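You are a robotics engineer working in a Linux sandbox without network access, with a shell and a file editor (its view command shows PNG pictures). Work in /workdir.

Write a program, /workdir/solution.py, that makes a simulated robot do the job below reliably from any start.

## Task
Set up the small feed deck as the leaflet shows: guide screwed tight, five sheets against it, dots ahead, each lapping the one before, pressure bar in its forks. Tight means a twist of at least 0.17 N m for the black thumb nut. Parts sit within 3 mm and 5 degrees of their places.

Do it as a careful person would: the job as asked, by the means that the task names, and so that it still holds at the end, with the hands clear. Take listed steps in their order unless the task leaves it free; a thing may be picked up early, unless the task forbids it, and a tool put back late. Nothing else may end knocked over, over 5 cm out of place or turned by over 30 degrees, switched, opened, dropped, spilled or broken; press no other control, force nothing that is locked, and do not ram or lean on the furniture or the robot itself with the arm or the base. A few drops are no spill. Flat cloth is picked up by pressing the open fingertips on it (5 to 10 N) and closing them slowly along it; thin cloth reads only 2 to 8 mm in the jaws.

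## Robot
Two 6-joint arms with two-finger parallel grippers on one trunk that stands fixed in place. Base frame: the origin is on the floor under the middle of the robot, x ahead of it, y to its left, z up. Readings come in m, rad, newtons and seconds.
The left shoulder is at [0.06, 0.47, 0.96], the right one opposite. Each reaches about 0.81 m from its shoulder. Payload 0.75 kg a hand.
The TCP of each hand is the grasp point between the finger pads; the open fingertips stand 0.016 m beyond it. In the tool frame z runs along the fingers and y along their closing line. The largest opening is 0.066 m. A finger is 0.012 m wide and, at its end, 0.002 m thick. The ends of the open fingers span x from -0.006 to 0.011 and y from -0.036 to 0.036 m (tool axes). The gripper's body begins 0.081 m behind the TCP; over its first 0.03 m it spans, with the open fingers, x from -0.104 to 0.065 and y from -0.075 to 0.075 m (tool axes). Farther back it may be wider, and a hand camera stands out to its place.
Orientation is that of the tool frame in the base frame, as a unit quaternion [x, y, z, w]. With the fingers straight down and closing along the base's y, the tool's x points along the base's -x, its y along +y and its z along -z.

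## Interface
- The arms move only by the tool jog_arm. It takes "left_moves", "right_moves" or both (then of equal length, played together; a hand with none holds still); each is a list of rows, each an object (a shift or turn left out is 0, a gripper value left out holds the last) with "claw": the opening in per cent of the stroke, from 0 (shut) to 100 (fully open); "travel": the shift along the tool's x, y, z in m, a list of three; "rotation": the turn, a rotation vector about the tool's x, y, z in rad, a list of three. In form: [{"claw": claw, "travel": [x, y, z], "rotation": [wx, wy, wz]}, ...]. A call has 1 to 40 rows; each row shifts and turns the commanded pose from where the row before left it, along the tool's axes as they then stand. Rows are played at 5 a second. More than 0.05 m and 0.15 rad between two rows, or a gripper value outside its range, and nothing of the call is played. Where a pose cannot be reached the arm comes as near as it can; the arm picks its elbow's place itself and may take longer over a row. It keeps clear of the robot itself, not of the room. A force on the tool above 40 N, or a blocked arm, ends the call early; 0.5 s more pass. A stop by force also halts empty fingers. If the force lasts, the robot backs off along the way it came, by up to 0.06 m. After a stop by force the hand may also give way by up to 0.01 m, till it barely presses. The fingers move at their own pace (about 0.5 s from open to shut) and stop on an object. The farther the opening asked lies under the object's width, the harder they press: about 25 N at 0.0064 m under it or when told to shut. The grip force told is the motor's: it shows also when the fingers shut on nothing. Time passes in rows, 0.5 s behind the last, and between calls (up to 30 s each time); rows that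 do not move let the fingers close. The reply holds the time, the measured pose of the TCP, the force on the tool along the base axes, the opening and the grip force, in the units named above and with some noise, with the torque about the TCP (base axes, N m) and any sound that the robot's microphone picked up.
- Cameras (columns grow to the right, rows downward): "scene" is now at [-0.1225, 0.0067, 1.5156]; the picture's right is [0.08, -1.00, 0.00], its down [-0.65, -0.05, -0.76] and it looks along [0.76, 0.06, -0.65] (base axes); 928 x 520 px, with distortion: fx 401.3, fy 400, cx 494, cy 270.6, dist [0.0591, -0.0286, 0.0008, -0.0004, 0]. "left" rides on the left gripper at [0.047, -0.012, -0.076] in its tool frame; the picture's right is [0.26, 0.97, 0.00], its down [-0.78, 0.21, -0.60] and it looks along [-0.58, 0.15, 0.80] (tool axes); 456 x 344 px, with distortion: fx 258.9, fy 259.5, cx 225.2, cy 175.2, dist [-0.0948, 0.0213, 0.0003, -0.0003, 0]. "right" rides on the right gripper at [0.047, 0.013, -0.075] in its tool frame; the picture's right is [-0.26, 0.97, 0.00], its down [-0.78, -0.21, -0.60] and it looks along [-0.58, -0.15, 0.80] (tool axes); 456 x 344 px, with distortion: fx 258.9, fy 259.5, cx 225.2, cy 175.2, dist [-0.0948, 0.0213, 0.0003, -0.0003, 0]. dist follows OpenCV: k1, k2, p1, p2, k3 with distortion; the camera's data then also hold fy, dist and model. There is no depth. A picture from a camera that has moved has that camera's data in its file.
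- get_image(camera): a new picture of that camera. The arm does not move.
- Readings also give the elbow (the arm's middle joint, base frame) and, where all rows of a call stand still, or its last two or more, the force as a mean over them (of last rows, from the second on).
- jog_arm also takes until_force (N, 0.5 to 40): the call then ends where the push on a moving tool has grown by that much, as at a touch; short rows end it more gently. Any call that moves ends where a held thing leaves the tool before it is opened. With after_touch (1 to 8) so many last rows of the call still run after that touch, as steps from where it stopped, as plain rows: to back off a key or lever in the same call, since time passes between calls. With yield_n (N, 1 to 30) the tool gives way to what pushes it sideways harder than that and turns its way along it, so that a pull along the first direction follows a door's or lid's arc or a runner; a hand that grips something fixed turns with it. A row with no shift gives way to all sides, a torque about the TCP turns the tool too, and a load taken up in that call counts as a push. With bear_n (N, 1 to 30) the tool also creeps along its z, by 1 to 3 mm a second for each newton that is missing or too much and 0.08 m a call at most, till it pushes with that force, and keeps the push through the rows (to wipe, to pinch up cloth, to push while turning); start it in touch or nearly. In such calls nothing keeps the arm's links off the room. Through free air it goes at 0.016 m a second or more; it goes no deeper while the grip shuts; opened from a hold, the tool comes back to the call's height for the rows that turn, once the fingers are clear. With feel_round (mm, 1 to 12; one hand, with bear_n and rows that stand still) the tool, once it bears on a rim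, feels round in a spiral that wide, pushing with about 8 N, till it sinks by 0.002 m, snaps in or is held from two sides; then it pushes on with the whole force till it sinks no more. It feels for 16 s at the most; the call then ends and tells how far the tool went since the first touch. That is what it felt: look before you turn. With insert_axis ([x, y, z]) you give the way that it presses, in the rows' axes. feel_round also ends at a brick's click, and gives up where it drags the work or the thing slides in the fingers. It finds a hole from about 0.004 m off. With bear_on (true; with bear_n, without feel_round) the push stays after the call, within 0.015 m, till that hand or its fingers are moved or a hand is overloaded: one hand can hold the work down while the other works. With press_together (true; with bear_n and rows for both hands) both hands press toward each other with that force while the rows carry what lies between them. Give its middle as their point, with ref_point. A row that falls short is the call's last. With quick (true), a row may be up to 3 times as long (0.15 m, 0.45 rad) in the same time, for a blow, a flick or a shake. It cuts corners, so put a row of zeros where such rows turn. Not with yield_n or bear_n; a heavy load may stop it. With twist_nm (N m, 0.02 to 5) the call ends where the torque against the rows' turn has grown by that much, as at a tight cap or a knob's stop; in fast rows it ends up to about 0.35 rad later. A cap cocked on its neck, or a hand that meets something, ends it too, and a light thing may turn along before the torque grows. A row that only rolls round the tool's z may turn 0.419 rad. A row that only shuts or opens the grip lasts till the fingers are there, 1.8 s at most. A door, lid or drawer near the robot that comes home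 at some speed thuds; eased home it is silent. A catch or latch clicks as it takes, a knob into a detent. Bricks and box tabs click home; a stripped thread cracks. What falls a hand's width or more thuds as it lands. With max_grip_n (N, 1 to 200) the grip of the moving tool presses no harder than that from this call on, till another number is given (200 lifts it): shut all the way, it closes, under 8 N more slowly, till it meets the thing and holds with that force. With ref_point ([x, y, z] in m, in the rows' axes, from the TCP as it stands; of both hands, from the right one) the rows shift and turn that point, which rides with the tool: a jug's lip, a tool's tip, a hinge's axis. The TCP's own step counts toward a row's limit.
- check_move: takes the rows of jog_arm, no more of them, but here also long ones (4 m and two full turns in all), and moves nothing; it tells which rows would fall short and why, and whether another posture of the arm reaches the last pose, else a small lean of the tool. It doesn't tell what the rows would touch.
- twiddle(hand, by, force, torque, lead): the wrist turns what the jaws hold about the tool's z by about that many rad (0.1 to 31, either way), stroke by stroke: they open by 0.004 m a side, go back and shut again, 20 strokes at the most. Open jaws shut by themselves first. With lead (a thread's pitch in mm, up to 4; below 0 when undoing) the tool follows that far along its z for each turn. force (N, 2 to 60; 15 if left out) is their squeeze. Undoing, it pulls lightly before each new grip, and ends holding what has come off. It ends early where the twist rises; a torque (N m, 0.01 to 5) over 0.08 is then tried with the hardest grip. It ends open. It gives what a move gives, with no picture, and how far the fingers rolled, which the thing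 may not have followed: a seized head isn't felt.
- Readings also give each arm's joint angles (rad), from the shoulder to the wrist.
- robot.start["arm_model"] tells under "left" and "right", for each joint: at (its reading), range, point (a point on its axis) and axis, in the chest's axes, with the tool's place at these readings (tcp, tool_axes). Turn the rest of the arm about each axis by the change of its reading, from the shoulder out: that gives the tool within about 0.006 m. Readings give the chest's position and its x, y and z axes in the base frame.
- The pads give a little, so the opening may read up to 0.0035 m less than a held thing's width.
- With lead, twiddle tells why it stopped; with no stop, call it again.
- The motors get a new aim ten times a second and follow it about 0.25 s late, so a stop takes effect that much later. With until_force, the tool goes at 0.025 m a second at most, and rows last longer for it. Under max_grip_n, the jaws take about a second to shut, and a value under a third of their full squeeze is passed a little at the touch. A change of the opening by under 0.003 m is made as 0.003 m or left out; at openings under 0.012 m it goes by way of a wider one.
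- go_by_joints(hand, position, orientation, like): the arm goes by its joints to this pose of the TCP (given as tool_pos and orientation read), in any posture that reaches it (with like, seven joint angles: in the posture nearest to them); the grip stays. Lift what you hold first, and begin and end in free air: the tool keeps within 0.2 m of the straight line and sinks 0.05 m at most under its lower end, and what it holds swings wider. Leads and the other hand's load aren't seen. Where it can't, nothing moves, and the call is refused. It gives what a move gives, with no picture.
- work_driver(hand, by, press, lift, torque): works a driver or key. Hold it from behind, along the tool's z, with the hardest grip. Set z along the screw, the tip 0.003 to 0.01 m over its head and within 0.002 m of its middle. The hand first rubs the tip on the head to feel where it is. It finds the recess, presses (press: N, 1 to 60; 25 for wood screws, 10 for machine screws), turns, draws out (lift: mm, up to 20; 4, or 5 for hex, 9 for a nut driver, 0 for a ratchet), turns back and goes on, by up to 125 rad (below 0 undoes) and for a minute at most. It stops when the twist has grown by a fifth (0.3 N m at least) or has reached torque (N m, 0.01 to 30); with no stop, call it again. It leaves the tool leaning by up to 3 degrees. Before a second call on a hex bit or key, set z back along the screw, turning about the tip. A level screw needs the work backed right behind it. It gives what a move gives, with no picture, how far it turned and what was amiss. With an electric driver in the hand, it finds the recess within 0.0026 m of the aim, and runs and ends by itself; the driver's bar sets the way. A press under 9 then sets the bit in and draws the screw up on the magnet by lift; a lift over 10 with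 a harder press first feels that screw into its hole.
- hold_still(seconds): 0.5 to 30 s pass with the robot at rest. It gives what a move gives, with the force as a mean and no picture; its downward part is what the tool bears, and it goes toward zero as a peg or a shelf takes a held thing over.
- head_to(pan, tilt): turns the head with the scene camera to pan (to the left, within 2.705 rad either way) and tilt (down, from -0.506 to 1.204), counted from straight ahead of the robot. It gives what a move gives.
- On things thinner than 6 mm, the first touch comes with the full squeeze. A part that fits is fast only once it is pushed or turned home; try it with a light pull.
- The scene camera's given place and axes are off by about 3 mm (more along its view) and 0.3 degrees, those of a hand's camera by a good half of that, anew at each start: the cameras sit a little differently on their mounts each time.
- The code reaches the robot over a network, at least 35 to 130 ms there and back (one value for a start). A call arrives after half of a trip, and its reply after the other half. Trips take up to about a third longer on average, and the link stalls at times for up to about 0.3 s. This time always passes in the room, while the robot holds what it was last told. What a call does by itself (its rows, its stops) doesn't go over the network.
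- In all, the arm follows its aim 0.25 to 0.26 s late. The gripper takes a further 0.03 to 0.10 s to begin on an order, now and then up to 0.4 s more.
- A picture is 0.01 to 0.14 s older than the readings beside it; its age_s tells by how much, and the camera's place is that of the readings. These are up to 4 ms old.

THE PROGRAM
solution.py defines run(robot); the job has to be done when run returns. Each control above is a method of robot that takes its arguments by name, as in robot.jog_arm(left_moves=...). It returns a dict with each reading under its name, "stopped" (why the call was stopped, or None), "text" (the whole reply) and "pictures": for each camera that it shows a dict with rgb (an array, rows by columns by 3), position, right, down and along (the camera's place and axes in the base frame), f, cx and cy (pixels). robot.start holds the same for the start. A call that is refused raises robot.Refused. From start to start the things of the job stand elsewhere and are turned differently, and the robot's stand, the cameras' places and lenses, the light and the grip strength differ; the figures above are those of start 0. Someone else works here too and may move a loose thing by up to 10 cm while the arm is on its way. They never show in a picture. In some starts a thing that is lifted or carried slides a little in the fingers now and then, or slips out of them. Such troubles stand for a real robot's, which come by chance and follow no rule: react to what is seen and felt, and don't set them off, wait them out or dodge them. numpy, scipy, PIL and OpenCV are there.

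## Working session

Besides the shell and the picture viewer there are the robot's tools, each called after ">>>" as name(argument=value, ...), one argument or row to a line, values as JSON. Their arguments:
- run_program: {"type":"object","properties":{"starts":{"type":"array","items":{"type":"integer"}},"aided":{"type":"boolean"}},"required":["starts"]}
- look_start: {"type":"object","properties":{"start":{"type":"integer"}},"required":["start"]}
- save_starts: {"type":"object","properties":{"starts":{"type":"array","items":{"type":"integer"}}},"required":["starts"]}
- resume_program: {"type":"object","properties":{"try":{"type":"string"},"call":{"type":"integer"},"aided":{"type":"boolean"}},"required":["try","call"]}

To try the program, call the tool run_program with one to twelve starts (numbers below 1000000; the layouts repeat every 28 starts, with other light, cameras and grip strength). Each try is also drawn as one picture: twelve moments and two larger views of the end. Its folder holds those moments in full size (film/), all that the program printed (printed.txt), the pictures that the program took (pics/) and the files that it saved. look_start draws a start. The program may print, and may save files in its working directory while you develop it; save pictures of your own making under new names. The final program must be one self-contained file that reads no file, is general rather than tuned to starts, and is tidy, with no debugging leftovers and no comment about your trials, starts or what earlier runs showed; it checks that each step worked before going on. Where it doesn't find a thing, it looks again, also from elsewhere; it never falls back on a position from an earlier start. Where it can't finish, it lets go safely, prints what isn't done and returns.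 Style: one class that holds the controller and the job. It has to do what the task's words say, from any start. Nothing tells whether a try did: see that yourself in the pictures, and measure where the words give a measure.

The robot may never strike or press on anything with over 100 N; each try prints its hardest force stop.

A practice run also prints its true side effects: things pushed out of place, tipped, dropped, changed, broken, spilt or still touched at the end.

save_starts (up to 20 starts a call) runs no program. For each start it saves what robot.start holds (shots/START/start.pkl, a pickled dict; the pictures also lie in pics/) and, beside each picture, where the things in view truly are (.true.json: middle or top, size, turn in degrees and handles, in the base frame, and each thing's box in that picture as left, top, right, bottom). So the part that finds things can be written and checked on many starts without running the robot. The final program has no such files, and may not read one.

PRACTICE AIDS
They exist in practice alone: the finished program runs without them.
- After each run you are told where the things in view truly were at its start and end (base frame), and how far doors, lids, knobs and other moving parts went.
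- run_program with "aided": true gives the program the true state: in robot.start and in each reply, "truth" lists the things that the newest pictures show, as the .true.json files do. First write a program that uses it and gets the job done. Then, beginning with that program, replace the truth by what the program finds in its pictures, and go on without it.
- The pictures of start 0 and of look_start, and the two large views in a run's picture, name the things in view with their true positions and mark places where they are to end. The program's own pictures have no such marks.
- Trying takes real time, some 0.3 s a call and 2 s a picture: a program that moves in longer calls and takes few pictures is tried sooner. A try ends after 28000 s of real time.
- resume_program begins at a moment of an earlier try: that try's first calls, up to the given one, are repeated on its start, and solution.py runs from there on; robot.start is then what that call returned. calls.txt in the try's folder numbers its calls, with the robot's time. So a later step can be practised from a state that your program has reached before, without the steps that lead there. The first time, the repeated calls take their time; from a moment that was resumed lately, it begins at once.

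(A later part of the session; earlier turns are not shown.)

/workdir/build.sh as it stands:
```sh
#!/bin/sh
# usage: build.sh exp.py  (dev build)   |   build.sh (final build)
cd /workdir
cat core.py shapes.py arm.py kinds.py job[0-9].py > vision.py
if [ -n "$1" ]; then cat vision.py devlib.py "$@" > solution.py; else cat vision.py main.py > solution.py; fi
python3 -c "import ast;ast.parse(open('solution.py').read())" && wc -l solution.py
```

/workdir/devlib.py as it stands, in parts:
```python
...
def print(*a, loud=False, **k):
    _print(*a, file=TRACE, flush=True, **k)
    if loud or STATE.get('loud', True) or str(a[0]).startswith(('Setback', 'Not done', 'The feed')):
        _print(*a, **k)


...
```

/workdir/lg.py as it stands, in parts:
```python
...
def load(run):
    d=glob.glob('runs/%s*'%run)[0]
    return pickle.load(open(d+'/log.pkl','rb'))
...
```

>>> run_program(
  starts=[148,149,150,151,152,153,154,155,156,157,158,159],
)

```text
start 148: the program ran to its end; ended at 990 s after 493 calls; force stops 0; side effects: none; picture: runs/066_start148/film.png
truly, at the start (base frame, m): small feed deck middle [0.402, 0.057, 0.774], turned -89.0 degrees; aluminium guide middle [0.401, -0.138, 0.746], turned -89.0 degrees; small tag sheet middle [0.334, 0.246, 0.746], turned 3.0 degrees; small tag sheet middle [0.332, 0.33, 0.746], turned 0.0 degrees; small tag sheet middle [0.33, 0.413, 0.746], turned 2.0 degrees; small tag sheet middle [0.512, 0.307, 0.746], turned -1.0 degrees; small tag sheet middle [0.511, 0.391, 0.746], turned 2.0 degrees; pressure bar middle [0.434, -0.291, 0.758], turned 1.0 degrees; black thumb nut middle [0.285, -0.264, 0.743], turned -90.0 degrees; black thumb nut middle [0.495, -0.201, 0.743], turned -26.0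 degrees; feed deck board middle [0.507, 0.059, 0.742], turned -89.0 degrees; feed deck leaflet middle [0.683, 0.062, 0.869], turned -89.0 degrees
truly, at the end (base frame, m): small feed deck middle [0.402, 0.057, 0.774], turned -89.0 degrees; aluminium guide middle [0.403, 0.136, 0.782], turned -88.0 degrees; small tag sheet middle [0.503, 0.03, 0.778], turned -89.0 degrees; small tag sheet middle [0.367, 0.027, 0.78], turned -89.0 degrees; small tag sheet middle [0.412, 0.028, 0.78], turned -89.0 degrees; small tag sheet middle [0.458, 0.028, 0.78], turned -89.0 degrees; small tag sheet middle [0.323, 0.026, 0.78], turned -88.0 degrees; pressure bar middle [0.51, 0.059, 0.802], turned -89.0 degrees; black thumb nut middle [0.447, 0.148, 0.782], turned -95.0 degrees; black thumb nut middle [0.322, 0.146, 0.782], turned 28.0 degrees; folded red t-shirt middle [0.381, -0.475, 0.761], turned -89.0 degrees; folded red t-shirt middle [0.38, -0.483, 0.74], turned -91.0 degrees
Setback: the sheet slipped out of the fingers.
Setback: the sheet slipped out of the fingers.
The feed deck is set up.

start 149: the program ran to its end; ended at 1581 s after 833 calls; force stops 0; side effects: none; picture: runs/066_start149/film.png
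truly, at the start (base frame, m): small feed deck middle [0.385, -0.095, 0.774], turned -89.0 degrees; aluminium guide middle [0.385, -0.29, 0.746], turned -89.0 degrees; small tag sheet middle [0.315, 0.093, 0.746], turned 3.0 degrees; small tag sheet middle [0.313, 0.177, 0.746], turned 0.0 degrees; small tag sheet middle [0.31, 0.261, 0.746], turned 2.0 degrees; small tag sheet middle [0.493, 0.156, 0.746], turned -1.0 degrees; small tag sheet middle [0.491, 0.24, 0.746], turned 2.0 degrees; pressure bar middle [0.418, -0.443, 0.758], turned 1.0 degrees; black thumb nut middle [0.409, -0.384, 0.743], turned 37.0 degrees; black thumb nut middle [0.247, -0.295, 0.743], turned 6.0 degrees; feed deck board middle [0.489, -0.092, 0.742], turned -89.0 degrees; feed deck leaflet middle [0.665, -0.088, 0.869], turned -89.0 degrees
truly, at the end (base frame, m): small feed deck middle [0.384, -0.095, 0.774], turned -89.0 degrees; aluminium guide middle [0.384, -0.017, 0.782], turned -88.0 degrees; small tag sheet middle [0.486, -0.122, 0.778], turned -89.0 degrees; small tag sheet middle [0.35, -0.126, 0.78], turned -88.0 degrees; small tag sheet middle [0.304, -0.127, 0.78], turned -88.0 degrees; small tag sheet middle [0.441, -0.122, 0.78], turned -88.0 degrees; small tag sheet middle [0.395, -0.125, 0.78], turned -88.0 degrees; pressure bar middle [0.491, -0.091, 0.802], turned -89.0 degrees; black thumb nut middle [0.429, -0.004, 0.782], turned 6.0 degrees; black thumb nut middle [0.304, -0.007, 0.782], turned 0.0 degrees; folded red t-shirt middle [0.381, -0.625, 0.761], turned -89.0 degrees; folded red t-shirt middle [0.38, -0.633, 0.74], turned -91.0 degrees
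Setback: the guide slipped out of the fingers.
Setback: the guide slipped out of the fingers.
Setback: the nut is no longer under the hand.
Setback: the bar is not where it should be.
Setback: the sheet slipped out of the fingers.
Setback: no hand can take the sheet to its place.
The feed deck is set up.

start 150: the program ran to its end; ended at 1079 s after 493 calls; force stops 0; side effects: none; picture: runs/066_start150/film.png
truly, at the start (base frame, m): small feed deck middle [0.377, -0.1, 0.774], turned -90.0 degrees; aluminium guide middle [0.372, -0.295, 0.746], turned -90.0 degrees; small tag sheet middle [0.312, 0.09, 0.746], turned 2.0 degrees; small tag sheet middle [0.312, 0.174, 0.746], turned -1.0 degrees; small tag sheet middle [0.312, 0.258, 0.746], turned 1.0 degrees; small tag sheet middle [0.492, 0.148, 0.746], turned -2.0 degrees; small tag sheet middle [0.492, 0.232, 0.746], turned 1.0 degrees; pressure bar middle [0.402, -0.449, 0.758], turned 0.0 degrees; black thumb nut middle [0.233, -0.258, 0.743], turned 98.0 degrees; black thumb nut middle [0.512, -0.304, 0.743], turned -109.0 degrees; feed deck board middle [0.482, -0.1, 0.742], turned -90.0 degrees; feed deck leaflet middle [0.658, -0.1, 0.869], turned -90.0 degrees
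truly, at the end (base frame, m): small feed deck middle [0.377, -0.1, 0.774], turned -90.0 degrees; aluminium guide middle [0.378, -0.022, 0.782], turned -90.0 degrees; small tag sheet middle [0.475, -0.13, 0.778], turned -89.0 degrees; small tag sheet middle [0.295, -0.13, 0.78], turned -90.0 degrees; small tag sheet middle [0.341, -0.13, 0.78], turned -90.0 degrees; small tag sheet middle [0.431, -0.13, 0.78], turned -90.0 degrees; small tag sheet middle [0.386, -0.13, 0.78], turned -90.0 degrees; pressure bar middle [0.484, -0.101, 0.802], turned -90.0 degrees; black thumb nut middle [0.299, -0.01, 0.782], turned 120.0 degrees; black thumb nut middle [0.424, -0.01, 0.782], turned -98.0 degrees; folded red t-shirt middle [0.381, -0.625, 0.761], turned -89.0 degrees; folded red t-shirt middle [0.38, -0.633, 0.74], turned -91.0 degrees
Setback: the right hand does not get where it should.
Setback: the sheet does not lie at its place.
The feed deck is set up.

start 151: the program ran to its end; ended at 1024 s after 489 calls; force stops 0; side effects: none; picture: runs/066_start151/film.png
truly, at the start (base frame, m): small feed deck middle [0.447, -0.047, 0.774], turned -90.0 degrees; aluminium guide middle [0.442, -0.242, 0.746], turned -90.0 degrees; small tag sheet middle [0.383, 0.143, 0.746], turned 2.0 degrees; small tag sheet middle [0.383, 0.227, 0.746], turned -1.0 degrees; small tag sheet middle [0.383, 0.311, 0.746], turned 1.0 degrees; small tag sheet middle [0.563, 0.201, 0.746], turned -2.0 degrees; small tag sheet middle [0.563, 0.285, 0.746], turned 1.0 degrees; pressure bar middle [0.472, -0.395, 0.758], turned 0.0 degrees; black thumb nut middle [0.29, -0.227, 0.743], turned 148.0 degrees; black thumb nut middle [0.539, -0.34, 0.743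], turned 134.0 degrees; feed deck board middle [0.552, -0.047, 0.742], turned -90.0 degrees; feed deck leaflet middle [0.728, -0.047, 0.869], turned -90.0 degrees
truly, at the end (base frame, m): small feed deck middle [0.447, -0.046, 0.774], turned -90.0 degrees; aluminium guide middle [0.45, 0.032, 0.782], turned -89.0 degrees; small tag sheet middle [0.455, -0.076, 0.78], turned -90.0 degrees; small tag sheet middle [0.411, -0.076, 0.78], turned -90.0 degrees; small tag sheet middle [0.366, -0.077, 0.78], turned -90.0 degrees; small tag sheet middle [0.545, -0.075, 0.778], turned -90.0 degrees; small tag sheet middle [0.501, -0.076, 0.78], turned -90.0 degrees; pressure bar middle [0.553, -0.047, 0.802], turned -90.0 degrees; black thumb nut middle [0.369, 0.044, 0.782], turned -170.0 degrees; black thumb nut middle [0.494, 0.044, 0.782], turned -169.0 degrees; folded red t-shirt middle [0.431, -0.575, 0.761], turned -89.0 degrees; folded red t-shirt middle [0.43, -0.583, 0.74], turned -91.0 degrees
The feed deck is set up.

start 152: the program ran to its end; ended at 1390 s after 923 calls; force stops 0; side effects: none; picture: runs/066_start152/film.png
truly, at the start (base frame, m): small feed deck middle [0.575, -0.1, 0.774], turned -89.0 degrees; aluminium guide middle [0.572, -0.295, 0.746], turned -89.0 degrees; small tag sheet middle [0.509, 0.089, 0.746], turned 3.0 degrees; small tag sheet middle [0.508, 0.173, 0.746], turned 0.0 degrees; small tag sheet middle [0.507, 0.257, 0.746], turned 2.0 degrees; small tag sheet middle [0.688, 0.149, 0.746], turned -1.0 degrees; small tag sheet middle [0.687, 0.233, 0.746], turned 2.0 degrees; pressure bar middle [0.604, -0.449, 0.758], turned 1.0 degrees; black thumb nut middle [0.426, -0.425, 0.743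], turned -171.0 degrees; black thumb nut middle [0.556, -0.396, 0.743], turned -51.0 degrees
truly, at the end (base frame, m): small feed deck middle [0.575, -0.1, 0.774], turned -89.0 degrees; aluminium guide middle [0.577, -0.022, 0.782], turned -89.0 degrees; small tag sheet middle [0.585, -0.13, 0.78], turned -89.0 degrees; small tag sheet middle [0.675, -0.129, 0.778], turned -90.0 degrees; small tag sheet middle [0.497, -0.131, 0.78], turned -90.0 degrees; small tag sheet middle [0.541, -0.13, 0.78], turned -89.0 degrees; small tag sheet middle [0.631, -0.129, 0.78], turned -90.0 degrees; pressure bar middle [0.681, -0.099, 0.802], turned -89.0 degrees; black thumb nut middle [0.496, -0.011, 0.782], turned 80.0 degrees; black thumb nut middle [0.621, -0.01, 0.782], turned -71.0 degrees; folded red t-shirt middle [0.531, -0.625, 0.761], turned -89.0 degrees; folded red t-shirt middle [0.53, -0.633, 0.74], turned -91.0 degrees
Setback: the nut is no longer under the hand.
The feed deck is set up.

start 153: the program ran to its end; ended at 1073 s after 554 calls; force stops 0; side effects: none; picture: runs/066_start153/film.png
truly, at the start (base frame, m): small feed deck middle [0.453, 0.004, 0.774], turned -91.0 degrees; aluminium guide middle [0.445, -0.191, 0.746], turned -91.0 degrees; small tag sheet middle [0.39, 0.195, 0.746], turned 1.0 degrees; small tag sheet middle [0.392, 0.279, 0.746], turned -2.0 degrees; small tag sheet middle [0.393, 0.363, 0.746], turned 0.0 degrees; small tag sheet middle [0.571, 0.25, 0.746], turned -3.0 degrees; small tag sheet middle [0.572, 0.334, 0.746], turned 0.0 degrees; pressure bar middle [0.473, -0.345, 0.758], turned -1.0 degrees; black thumb nut middle [0.328, -0.291, 0.743], turned 69.0 degrees; black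 thumb nut middle [0.547, -0.271, 0.743], turned -123.0 degrees; feed deck board middle [0.558, 0.002, 0.742], turned -91.0 degrees; feed deck leaflet middle [0.734, 0.0, 0.869], turned -91.0 degrees
truly, at the end (base frame, m): small feed deck middle [0.452, 0.004, 0.774], turned -91.0 degrees; aluminium guide middle [0.455, 0.083, 0.782], turned -90.0 degrees; small tag sheet middle [0.507, -0.026, 0.78], turned -90.0 degrees; small tag sheet middle [0.372, -0.024, 0.78], turned -91.0 degrees; small tag sheet middle [0.418, -0.025, 0.78], turned -90.0 degrees; small tag sheet middle [0.552, -0.025, 0.778], turned -90.0 degrees; small tag sheet middle [0.462, -0.025, 0.78], turned -90.0 degrees; pressure bar middle [0.559, 0.003, 0.802], turned -91.0 degrees; black thumb nut middle [0.375, 0.095, 0.782], turned 127.0 degrees; black thumb nut middle [0.5, 0.094, 0.782], turned -52.0 degrees; folded red t-shirt middle [0.431, -0.525, 0.761], turned -89.0 degrees; folded red t-shirt middle [0.43, -0.533, 0.74], turned -91.0 degrees
Setback: the bar does not lie at its place.
Setback: the bar does not lie at its place.
The feed deck is set up.

start 154: the program ran to its end; ended at 1177 s after 645 calls; force stops 0; side effects: none; picture: runs/066_start154/film.png
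truly, at the start (base frame, m): small feed deck middle [0.476, -0.095, 0.774], turned -90.0 degrees; aluminium guide middle [0.47, -0.29, 0.746], turned -90.0 degrees; small tag sheet middle [0.412, 0.095, 0.746], turned 2.0 degrees; small tag sheet middle [0.413, 0.179, 0.746], turned -1.0 degrees; small tag sheet middle [0.413, 0.263, 0.746], turned 1.0 degrees; small tag sheet middle [0.593, 0.152, 0.746], turned -2.0 degrees; small tag sheet middle [0.593, 0.236, 0.746], turned 1.0 degrees; pressure bar middle [0.499, -0.444, 0.758], turned 0.0 degrees; black thumb nut middle [0.589, -0.379, 0.743], turned 115.0 degrees; black thumb nut middle [0.528, -0.383, 0.743], turned -7.0 degrees; feed deck board middle [0.581, -0.096, 0.742], turned -90.0 degrees
truly, at the end (base frame, m): small feed deck middle [0.476, -0.095, 0.774], turned -90.0 degrees; aluminium guide middle [0.478, -0.017, 0.782], turned -90.0 degrees; small tag sheet middle [0.577, -0.125, 0.778], turned -90.0 degrees; small tag sheet middle [0.441, -0.124, 0.78], turned -90.0 degrees; small tag sheet middle [0.395, -0.124, 0.78], turned -91.0 degrees; small tag sheet middle [0.531, -0.125, 0.78], turned -90.0 degrees; small tag sheet middle [0.486, -0.124, 0.78], turned -90.0 degrees; pressure bar middle [0.584, -0.095, 0.802], turned -90.0 degrees; black thumb nut middle [0.524, -0.005, 0.782], turned 155.0 degrees; black thumb nut middle [0.399, -0.004, 0.782], turned -9.0 degrees; folded red t-shirt middle [0.481, -0.625, 0.761], turned -89.0 degrees; folded red t-shirt middle [0.48, -0.633, 0.74], turned -91.0 degrees
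Setback: the left hand does not get where it should.
Setback: the bar slipped out of the fingers.
The feed deck is set up.

start 155: the program ran to its end; ended at 1148 s after 557 calls; force stops 0; side effects: none; picture: runs/066_start155/film.png
truly, at the start (base frame, m): small feed deck middle [0.377, 0.05, 0.774], turned -90.0 degrees; aluminium guide middle [0.372, -0.145, 0.746], turned -90.0 degrees; small tag sheet middle [0.312, 0.24, 0.746], turned 2.0 degrees; small tag sheet middle [0.312, 0.324, 0.746], turned -1.0 degrees; small tag sheet middle [0.312, 0.408, 0.746], turned 1.0 degrees; small tag sheet middle [0.492, 0.298, 0.746], turned -2.0 degrees; small tag sheet middle [0.492, 0.382, 0.746], turned 1.0 degrees; pressure bar middle [0.402, -0.299, 0.758], turned 0.0 degrees; black thumb nut middle [0.455, -0.213, 0.743], turned -162.0 degrees; black thumb nut middle [0.213, -0.151, 0.743], turned 168.0 degrees; feed deck board middle [0.482, 0.05, 0.742], turned -90.0 degrees; feed deck leaflet middle [0.658, 0.05, 0.869], turned -90.0 degrees
truly, at the end (base frame, m): small feed deck middle [0.377, 0.05, 0.774], turned -90.0 degrees; aluminium guide middle [0.379, 0.129, 0.782], turned -90.0 degrees; small tag sheet middle [0.297, 0.02, 0.78], turned -90.0 degrees; small tag sheet middle [0.387, 0.02, 0.78], turned -90.0 degrees; small tag sheet middle [0.342, 0.021, 0.78], turned -90.0 degrees; small tag sheet middle [0.478, 0.019, 0.778], turned -90.0 degrees; small tag sheet middle [0.431, 0.021, 0.78], turned -90.0 degrees; pressure bar middle [0.484, 0.051, 0.802], turned -90.0 degrees; black thumb nut middle [0.424, 0.14, 0.782], turned -169.0 degrees; black thumb nut middle [0.299, 0.14, 0.782], turned 86.0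 degrees; folded red t-shirt middle [0.381, -0.475, 0.761], turned -89.0 degrees; folded red t-shirt middle [0.38, -0.483, 0.74], turned -91.0 degrees
Setback: the guide is held up on its way down.
Setback: the sheet slipped out of the fingers.
Setback: the sheet slipped out of the fingers.
The feed deck is set up.

start 156: the program ran to its end; ended at 1110 s after 593 calls; force stops 0; side effects: none; picture: runs/066_start156/film.png
truly, at the start (base frame, m): small feed deck middle [0.493, 0.052, 0.774], turned -89.0 degrees; aluminium guide middle [0.493, -0.143, 0.746], turned -89.0 degrees; small tag sheet middle [0.423, 0.24, 0.746], turned 3.0 degrees; small tag sheet middle [0.421, 0.324, 0.746], turned 0.0 degrees; small tag sheet middle [0.419, 0.408, 0.746], turned 2.0 degrees; small tag sheet middle [0.602, 0.303, 0.746], turned -1.0 degrees; small tag sheet middle [0.599, 0.386, 0.746], turned 2.0 degrees; pressure bar middle [0.587, -0.296, 0.758], turned -4.0 degrees; black thumb nut middle [0.596, -0.227, 0.743], turned -91.0 degrees; black thumb nut middle [0.644, -0.208, 0.743], turned -27.0 degrees; feed deck board middle [0.598, 0.054, 0.742], turned -89.0 degrees
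truly, at the end (base frame, m): small feed deck middle [0.493, 0.052, 0.774], turned -89.0 degrees; aluminium guide middle [0.493, 0.13, 0.782], turned -89.0 degrees; small tag sheet middle [0.546, 0.023, 0.78], turned -88.0 degrees; small tag sheet middle [0.412, 0.02, 0.78], turned -88.0 degrees; small tag sheet middle [0.459, 0.022, 0.78], turned -89.0 degrees; small tag sheet middle [0.593, 0.024, 0.778], turned -88.0 degrees; small tag sheet middle [0.504, 0.023, 0.78], turned -88.0 degrees; pressure bar middle [0.599, 0.056, 0.802], turned -89.0 degrees; black thumb nut middle [0.538, 0.143, 0.782], turned -62.0 degrees; black thumb nut middle [0.413, 0.14, 0.782], turned 31.0 degrees; folded red t-shirt middle [0.481, -0.475, 0.761], turned -89.0 degrees; folded red t-shirt middle [0.48, -0.483, 0.74], turned -91.0 degrees
Setback: the bar does not lie at its place.
Setback: the bar does not lie at its place.
The feed deck is set up.

start 157: the program ran to its end; ended at 904 s after 416 calls; force stops 0; side effects: none; picture: runs/066_start157/film.png
truly, at the start (base frame, m): small feed deck middle [0.377, 0.0, 0.774], turned -90.0 degrees; aluminium guide middle [0.372, -0.195, 0.746], turned -90.0 degrees; small tag sheet middle [0.312, 0.19, 0.746], turned 2.0 degrees; small tag sheet middle [0.312, 0.274, 0.746], turned -1.0 degrees; small tag sheet middle [0.312, 0.358, 0.746], turned 1.0 degrees; small tag sheet middle [0.492, 0.248, 0.746], turned -2.0 degrees; small tag sheet middle [0.492, 0.332, 0.746], turned 1.0 degrees; pressure bar middle [0.402, -0.349, 0.758], turned 0.0 degrees; black thumb nut middle [0.471, -0.288, 0.743], turned 28.0 degrees; black thumb nut middle [0.518, -0.182, 0.743], turned -121.0 degrees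; feed deck board middle [0.482, 0.0, 0.742], turned -90.0 degrees; feed deck leaflet middle [0.658, 0.0, 0.869], turned -90.0 degrees
truly, at the end (base frame, m): small feed deck middle [0.377, 0.0, 0.774], turned -90.0 degrees; aluminium guide middle [0.378, 0.079, 0.782], turned -90.0 degrees; small tag sheet middle [0.297, -0.029, 0.78], turned -90.0 degrees; small tag sheet middle [0.386, -0.029, 0.78], turned -90.0 degrees; small tag sheet middle [0.341, -0.029, 0.78], turned -90.0 degrees; small tag sheet middle [0.432, -0.029, 0.78], turned -90.0 degrees; small tag sheet middle [0.477, -0.029, 0.778], turned -90.0 degrees; pressure bar middle [0.483, 0.001, 0.802], turned -90.0 degrees; black thumb nut middle [0.424, 0.09, 0.782], turned 85.0 degrees; black thumb nut middle [0.299, 0.09, 0.782], turned -63.0 degrees; folded red t-shirt middle [0.381, -0.525, 0.761], turned -89.0 degrees; folded red t-shirt middle [0.38, -0.533, 0.74], turned -91.0 degrees
The feed deck is set up.

start 158: the program ran to its end; ended at 1159 s after 592 calls; force stops 0; side effects: none; picture: runs/066_start158/film.png
truly, at the start (base frame, m): small feed deck middle [0.493, -0.145, 0.774], turned -90.0 degrees; aluminium guide middle [0.488, -0.34, 0.746], turned -90.0 degrees; small tag sheet middle [0.429, 0.045, 0.746], turned 2.0 degrees; small tag sheet middle [0.429, 0.129, 0.746], turned -1.0 degrees; small tag sheet middle [0.429, 0.213, 0.746], turned 1.0 degrees; small tag sheet middle [0.609, 0.103, 0.746], turned -2.0 degrees; small tag sheet middle [0.609, 0.187, 0.746], turned 1.0 degrees; pressure bar middle [0.556, -0.495, 0.758], turned 179.0 degrees; black thumb nut middle [0.533, -0.425, 0.743], turned 86.0 degrees; black thumb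 nut middle [0.605, -0.406, 0.743], turned -3.0 degrees; feed deck board middle [0.598, -0.145, 0.742], turned -90.0 degrees
truly, at the end (base frame, m): small feed deck middle [0.493, -0.145, 0.774], turned -90.0 degrees; aluminium guide middle [0.496, -0.067, 0.782], turned -90.0 degrees; small tag sheet middle [0.594, -0.175, 0.778], turned -90.0 degrees; small tag sheet middle [0.458, -0.175, 0.78], turned -90.0 degrees; small tag sheet middle [0.413, -0.175, 0.78], turned -90.0 degrees; small tag sheet middle [0.503, -0.175, 0.78], turned -90.0 degrees; small tag sheet middle [0.549, -0.175, 0.78], turned -90.0 degrees; pressure bar middle [0.6, -0.146, 0.802], turned -90.0 degrees; black thumb nut middle [0.54, -0.055, 0.782], turned 122.0 degrees; black thumb nut middle [0.415, -0.055, 0.782], turned -16.0 degrees; folded red t-shirt middle [0.481, -0.675, 0.761], turned -89.0 degrees; folded red t-shirt middle [0.48, -0.683, 0.74], turned -91.0 degrees
Setback: the sheet slipped out of the fingers.
Setback: the sheet slipped out of the fingers.
The feed deck is set up.

start 159: the program ran to its end; ended at 988 s after 474 calls; force stops 0; side effects: none; picture: runs/066_start159/film.png
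truly, at the start (base frame, m): small feed deck middle [0.427, -0.05, 0.774], turned -90.0 degrees; aluminium guide middle [0.422, -0.245, 0.746], turned -90.0 degrees; small tag sheet middle [0.362, 0.14, 0.746], turned 2.0 degrees; small tag sheet middle [0.362, 0.224, 0.746], turned -1.0 degrees; small tag sheet middle [0.362, 0.308, 0.746], turned 1.0 degrees; small tag sheet middle [0.542, 0.198, 0.746], turned -2.0 degrees; small tag sheet middle [0.542, 0.282, 0.746], turned 1.0 degrees; pressure bar middle [0.452, -0.399, 0.758], turned 0.0 degrees; black thumb nut middle [0.505, -0.334, 0.743], turned -106.0 degrees; black thumb nut middle [0.584, -0.3, 0.743], turned -174.0 degrees; feed deck board middle [0.532, -0.05, 0.742], turned -90.0 degrees
truly, at the end (base frame, m): small feed deck middle [0.427, -0.05, 0.774], turned -90.0 degrees; aluminium guide middle [0.428, 0.029, 0.782], turned -89.0 degrees; small tag sheet middle [0.436, -0.079, 0.78], turned -89.0 degrees; small tag sheet middle [0.348, -0.08, 0.78], turned -90.0 degrees; small tag sheet middle [0.391, -0.079, 0.78], turned -90.0 degrees; small tag sheet middle [0.527, -0.079, 0.778], turned -90.0 degrees; small tag sheet middle [0.482, -0.08, 0.78], turned -90.0 degrees; pressure bar middle [0.534, -0.05, 0.802], turned -90.0 degrees; black thumb nut middle [0.349, 0.04, 0.782], turned -99.0 degrees; black thumb nut middle [0.474, 0.04, 0.782], turned -132.0 degrees; folded red t-shirt middle [0.431, -0.575, 0.761], turned -89.0 degrees; folded red t-shirt middle [0.43, -0.583, 0.74], turned -91.0 degrees
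The feed deck is set up.
```

```bash
cd /workdir; cat > chk.py <<'EOF'
import numpy as np,sys
def check(name,deck,yaw,guide,sheets,bar,nuts):
    best=None
    for a in np.radians(yaw+90+np.linspace(-.5,.5,11)):      # the turn is given to a degree only
        R=np.array([[np.cos(a),np.sin(a)],[-np.sin(a),np.cos(a)]])
        loc=lambda p:R@(np.array(p,float)-deck)
        hard=sum(np.sum((p-t)**2) for p,t in zip(sorted(map(loc,nuts),key=lambda p:-p[0])+[loc(bar)*[1,0]],[(47.4,90),(-77.6,90),(107.3,0)]))
        if best is None or hard<best[0]:
            e=[loc(guide)-(2.4,78.5)]+[p-(100.3-45*k,-29.8) for k,p in enumerate(sorted(map(loc,sheets),key=lambda p:-p[0]))]+[loc(bar)-(107.3,0)]
            e+=[p-t for p,t in zip(sorted(map(loc,nuts),key=lambda p:-p[0]),[(47.4,90),(-77.6,90)])]
            best=hard,np.linalg.norm(e,axis=1)
    e=best[1]; print(name,'guide %.1f sheets %s bar %.1f nuts %s worst %.1f'%(e[0],e[1:6].round(1),e[6],e[7:].round(1),e.max()))
for l in sys.stdin:
    v=[int(x) for x in l.split()]
    if v: P=np.array(v[4:]).reshape(-1,2); check(v[0],v[1:3],v[3],P[0],P[1:6],P[6],P[7:])
EOF
python3 chk.py <<'EOF'
148 402 57 -89 403 136 503 30 367 27 412 28 458 28 323 26 510 59 447 148 322 146
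149 384 -95 -89 384 -17 486 -122 350 -126 304 -127 441 -122 395 -125 491 -91 429 -4 304 -7
150 377 -100 -90 378 -22 475 -130 295 -130 341 -130 431 -130 386 -130 484 -101 299 -10 424 -10
151 447 -46 -90 450 32 455 -76 411 -76 366 -77 545 -75 501 -76 553 -47 369 44 494 44
152 575 -100 -89 577 -22 585 -130 675 -129 497 -131 541 -130 631 -129 681 -99 496 -11 621 -10
153 452 4 -91 455 83 507 -26 372 -24 418 -25 552 -25 462 -25 559 3 375 95 500 94
154 476 -95 -90 478 -17 577 -125 441 -124 395 -124 531 -125 486 -124 584 -95 524 -5 399 -4
155 377 50 -90 379 129 297 20 387 20 342 21 478 19 431 21 484 51 424 140 299 140
156 493 52 -89 493 130 546 23 412 20 459 22 593 24 504 23 599 56 538 143 413 140
157 377 0 -90 378 79 297 -29 386 -29 341 -29 432 -29 477 -29 483 1 424 90 299 90
158 493 -145 -90 496 -67 594 -175 458 -175 413 -175 503 -175 549 -175 600 -146 540 -55 415 -55
159 427 -50 -90 428 29 436 -79 348 -80 391 -79 527 -79 482 -80 534 -50 349 40 474 40
EOF
```

```text
148 guide 0.6 sheets [0.5 0.5 1.1 1.1 0.6] bar 0.8 nuts [0.3 0.9] worst 1.1
149 guide 0.6 sheets [1.  1.6 0.5 0.3 1.1] bar 1.2 nuts [0.2 0.1] worst 1.6
150 guide 1.2 sheets [2.5 1.5 1.4 1.4 2.4] bar 1.4 nuts [0.2 0.3] worst 2.5
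151 guide 1.0 sheets [2.4 1.5 2.4 1.4 1.7] bar 1.9 nuts [0.2 0.3] worst 2.4
152 guide 0.9 sheets [0.9 0.3 0.8 0.4 1.3] bar 1.4 nuts [0.7 0.2] worst 1.4
153 guide 0.5 sheets [1.7 0.3 0.9 1.1 1.1] bar 0.3 nuts [0.5 0.4] worst 1.7
154 guide 1.1 sheets [1.  0.2 0.9 0.6 1.1] bar 1.0 nuts [0.3 0.5] worst 1.1
155 guide 0.5 sheets [1.7 1.5 0.5 1.  0.4] bar 0.7 nuts [0.2 0.3] worst 1.7
156 guide 0.6 sheets [1.3 3.1 0.5 0.7 2.1] bar 1.7 nuts [0.2 0.1] worst 3.1
157 guide 1.2 sheets [0.6 0.7 1.6 1.7 1.2] bar 1.4 nuts [0.2 0.3] worst 1.7
158 guide 1.0 sheets [0.8 0.7 0.5 0.4 0.4] bar 1.4 nuts [0.2 0.3] worst 1.4
159 guide 1.2 sheets [0.6 0.6 1.6 1.7 0.6] bar 0.5 nuts [0.2 0.3] worst 1.7
```

View /workdir/runs/066_start149/film.png

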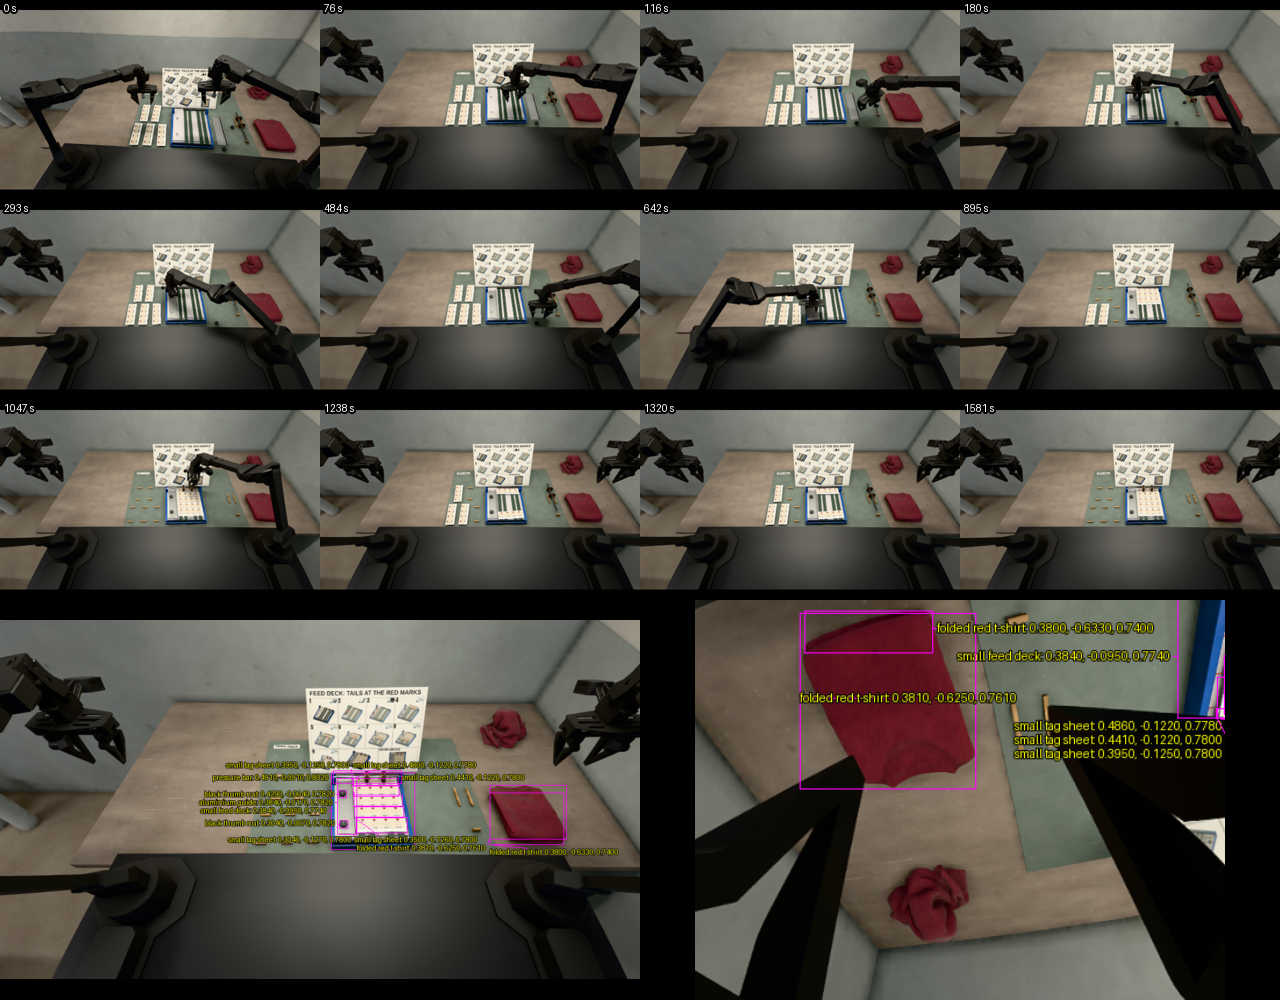

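```bash
cd /workdir; cat > ends.txt <<'EOF'
136 379 -1 -90 381 78 299 -30 434 -31 344 -31 479 -29 388 -32 486 1 426 89 301 89
137 377 0 -90 378 78 433 -31 387 -29 341 -29 476 -29 296 -29 485 0 299 90 424 90
138 427 0 -90 428 78 346 -28 481 -30 391 -29 527 -31 436 -29 533 -2 474 90 349 90
139 475 -94 -90 477 -17 439 -124 575 -124 394 -124 484 -124 529 -124 581 -95 397 -4 522 -4
140 544 -93 -88 543 -14 510 -124 555 -122 464 -126 601 -120 644 -120 650 -90 464 -5 588 -2
141 491 3 -89 490 81 502 -27 457 -27 411 -28 591 -25 548 -26 598 5 536 94 411 91
142 434 -50 -90 436 29 443 -79 399 -79 353 -80 534 -78 488 -79 541 -49 355 40 480 40
143 527 -150 -90 528 -72 628 -180 491 -180 447 -180 581 -180 537 -180 634 -151 574 -60 449 -60
144 451 -153 -90 453 -75 550 -182 415 -183 370 -183 459 -182 504 -183 558 -153 497 -63 372 -63
145 477 -43 -90 478 36 487 -72 443 -73 397 -73 577 -71 532 -72 584 -43 524 47 399 47
147 450 -98 -90 453 -20 415 -128 460 -128 370 -128 506 -128 550 -128 557 -98 372 -8 497 -8
148 402 57 -89 403 136 503 30 367 27 412 28 458 28 323 26 510 59 447 148 322 146
149 384 -95 -89 384 -17 486 -122 350 -126 304 -127 441 -122 395 -125 491 -91 429 -4 304 -7
150 377 -100 -90 378 -22 475 -130 295 -130 341 -130 431 -130 386 -130 484 -101 299 -10 424 -10
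151 447 -46 -90 450 32 455 -76 411 -76 366 -77 545 -75 501 -76 553 -47 369 44 494 44
152 575 -100 -89 577 -22 585 -130 675 -129 497 -131 541 -130 631 -129 681 -99 496 -11 621 -10
153 452 4 -91 455 83 507 -26 372 -24 418 -25 552 -25 462 -25 559 3 375 95 500 94
154 476 -95 -90 478 -17 577 -125 441 -124 395 -124 531 -125 486 -124 584 -95 524 -5 399 -4
155 377 50 -90 379 129 297 20 387 20 342 21 478 19 431 21 484 51 424 140 299 140
156 493 52 -89 493 130 546 23 412 20 459 22 593 24 504 23 599 56 538 143 413 140
157 377 0 -90 378 79 297 -29 386 -29 341 -29 432 -29 477 -29 483 1 424 90 299 90
158 493 -145 -90 496 -67 594 -175 458 -175 413 -175 503 -175 549 -175 600 -146 540 -55 415 -55
159 427 -50 -90 428 29 436 -79 348 -80 391 -79 527 -79 482 -80 534 -50 349 40 474 40
EOF
cat > bias.py <<'EOF'
import numpy as np,sys
np.set_printoptions(suppress=True,precision=2,linewidth=160)
E=[]
for l in open(sys.argv[1] if sys.argv[1:] else 'ends.txt'):
    v=[int(x) for x in l.split()]; P=np.array(v[4:],float).reshape(-1,2); d=np.array(v[1:3],float)
    N=P[7:][np.argsort(-P[7:,0])]; S=P[1:6][np.argsort(-P[1:6,0])]
    A=np.array([[0,0],[47.3,90],[-77.7,90]]); B=np.vstack([d,N]); a,b=A-A.mean(0),B-B.mean(0)
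    t=np.clip(np.arctan2((a[:,0]*b[:,1]-a[:,1]*b[:,0]).sum(),(a*b).sum()),*np.radians([v[3]+89.5,v[3]+90.5]))
    R=np.array([[np.cos(t),np.sin(t)],[-np.sin(t),np.cos(t)]]); loc=lambda p:(p-B.mean(0))@R.T+A.mean(0)
    E.append(np.vstack([loc(P[:1])-(2.3,78.5),loc(S)-[(100-45*k,-30) for k in range(5)],loc(P[6:7])-(107.3,0),loc(N)-A[1:]]))
    if np.linalg.norm(E[-1],axis=1).max()>2.2: print(v[0],np.linalg.norm(E[-1],axis=1).round(1))
E=np.array(E); print('mean x',E[:,:,0].mean(0),'\nsd x  ',E[:,:,0].std(0),'\nmean y',E[:,:,1].mean(0),'\nsd y  ',E[:,:,1].std(0))
print('per-try mean of sheets x',E[:,1:6,0].mean(1).round(1))
EOF
python3 bias.py; python3 -c "
import json;t=json.load(open('start0/pics/000_scene.true.json')) if __import__('os').path.exists('start0/pics/000_scene.true.json') else None;print(str(t)[:600])"
```

```text
138 [1.2 1.2 0.9 1.3 1.4 2.3 2.5 0.1 0.1]
156 [0.6 0.8 2.7 0.9 1.  1.7 1.9 0.1 0. ]
mean x [-0.26  0.02 -0.02 -0.33 -0.12 -0.3  -0.31 -0.1  -0.06] 
sd x   [0.8  0.88 1.07 0.67 0.7  0.84 0.65 0.13 0.11] 
mean y [-0.18  0.39  0.19  0.39  0.45  0.35 -0.13 -0.1   0.12] 
sd y   [0.54 0.82 0.63 0.55 0.45 0.64 0.97 0.11 0.1 ]
per-try mean of sheets x [-0.1 -0.3 -0.7 -0.7  0.2  0.1 -0.3 -0.1 -1.1  0.3  0.3  0.4  0.5 -1.3 -1.3  0.7  0.5  0.3  0.1 -0.9 -0.3  0.5 -0.1]
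None
```

```bash
cd /workdir && awk '$2>1035 && $2<1130 && /get_image|head_to/' runs/066_start149/calls.txt | tr '\n' ';'; cat > solution.py <<'EOF'
def run(robot):
    seen = {}
    for cam in ('scene', 'left', 'right'):
        for t in robot.get_image(camera=cam)['truth']:
            if 'sheet' in t['name'] or 'bar' in t['name'] or t['name'] == 'small feed deck':
                seen[tuple(t['centre'])] = (t['name'][-5:], t['yaw'], t['tilt'])
    print(seen)
EOF
```

```text
482 1039.0 s get_image;484 1041.2 s get_image;486 1047.4 s get_image;488 1049.6 s get_image;490 1051.0 s get_image;497 1061.1 s get_image;508 1081.1 s get_image;511 1083.8 s get_image;513 1085.3 s get_image;519 1094.6 s get_image;530 1112.3 s get_image;532 1114.2 s get_image;534 1115.5 s get_image;540 1125.2 s get_image;
```

>>> resume_program(
  try="066_start149",
  call=484,
  aided=true,
)

```text
start 149: the program ran to its end; ended at 1041 s after 3 calls; force stops 0; side effects: none; picture: runs/067_start149/film.png
truly, at the start (base frame, m): small feed deck middle [0.385, -0.095, 0.774], turned -89.0 degrees; aluminium guide middle [0.385, -0.29, 0.746], turned -89.0 degrees; small tag sheet middle [0.315, 0.093, 0.746], turned 3.0 degrees; small tag sheet middle [0.313, 0.177, 0.746], turned 0.0 degrees; small tag sheet middle [0.31, 0.261, 0.746], turned 2.0 degrees; small tag sheet middle [0.493, 0.156, 0.746], turned -1.0 degrees; small tag sheet middle [0.491, 0.24, 0.746], turned 2.0 degrees; pressure bar middle [0.418, -0.443, 0.758], turned 1.0 degrees; black thumb nut middle [0.409, -0.384, 0.743], turned 37.0 degrees; black thumb nut middle [0.247, -0.295, 0.743], turned 6.0 degrees; feed deck board middle [0.489, -0.092, 0.742], turned -89.0 degrees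; feed deck leaflet middle [0.665, -0.088, 0.869], turned -89.0 degrees
truly, at the end (base frame, m): small feed deck middle [0.384, -0.095, 0.774], turned -89.0 degrees; aluminium guide middle [0.384, -0.017, 0.782], turned -88.0 degrees; small tag sheet middle [0.485, -0.122, 0.778], turned -89.0 degrees; small tag sheet middle [0.35, -0.127, 0.78], turned -88.0 degrees; small tag sheet middle [0.306, -0.128, 0.78], turned -88.0 degrees; small tag sheet middle [0.441, -0.123, 0.78], turned -89.0 degrees; small tag sheet middle [0.395, -0.125, 0.78], turned -88.0 degrees; pressure bar middle [0.492, -0.091, 0.802], turned -89.0 degrees; black thumb nut middle [0.429, -0.004, 0.782], turned 6.0 degrees; black thumb nut middle [0.304, -0.007, 0.782], turned 0.0 degrees; feed deck board middle [0.489, -0.093, 0.742], turned -89.0 degrees; feed deck leaflet middle [0.665, -0.088, 0.869], turned -89.0 degrees
{(0.384, -0.095, 0.774): (' deck', -89.0, 0), (0.485, -0.122, 0.778): ('sheet', -89.0, 0), (0.35, -0.127, 0.78): ('sheet', -88.0, 3), (0.306, -0.128, 0.78): ('sheet', -88.0, 3), (0.441, -0.123, 0.78): ('sheet', -89.0, 3), (0.395, -0.125, 0.78): ('sheet', -88.0, 3), (0.492, -0.091, 0.802): ('e bar', -89.0, 15)}
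```

```bash
cd /workdir && ./build.sh && cmp solution.py old/v8/solution.py && echo same as tested
```

```text
1894 solution.py
same as tested
```

```bash
cd /workdir; python3 - <<'EOF'
import glob,cv2,numpy as np
F=sorted(glob.glob('runs/066_start149/pics/*.png'))[3:]
C=[int(l.split()[0]) for l in open('runs/066_start149/calls.txt') if 'get_image' in l]
print(len(F),len(C))
sel=[(c,f) for c,f in zip(C,F) if 470<=c<=490]; print(sel)
im=[cv2.imread(f) for c,f in sel if 'scene' not in f][-6:]
for i,(c,f) in zip(im,[s for s in sel if 'scene' not in s[1]][-6:]): cv2.putText(i,'%d %s'%(c,f[-13:-4]),(5,20),0,0.6,(0,255,255),2)
cv2.imwrite('v/a.png',np.vstack([np.hstack(im[:3]),np.hstack(im[3:])]))
EOF
```

```text
164 164
[(471, 'runs/066_start149/pics/515_right.png'), (482, 'runs/066_start149/pics/526_right.png'), (484, 'runs/066_start149/pics/528_right.png'), (486, 'runs/066_start149/pics/531_right.png'), (488, 'runs/066_start149/pics/533_right.png'), (490, 'runs/066_start149/pics/535_right.png')]
```

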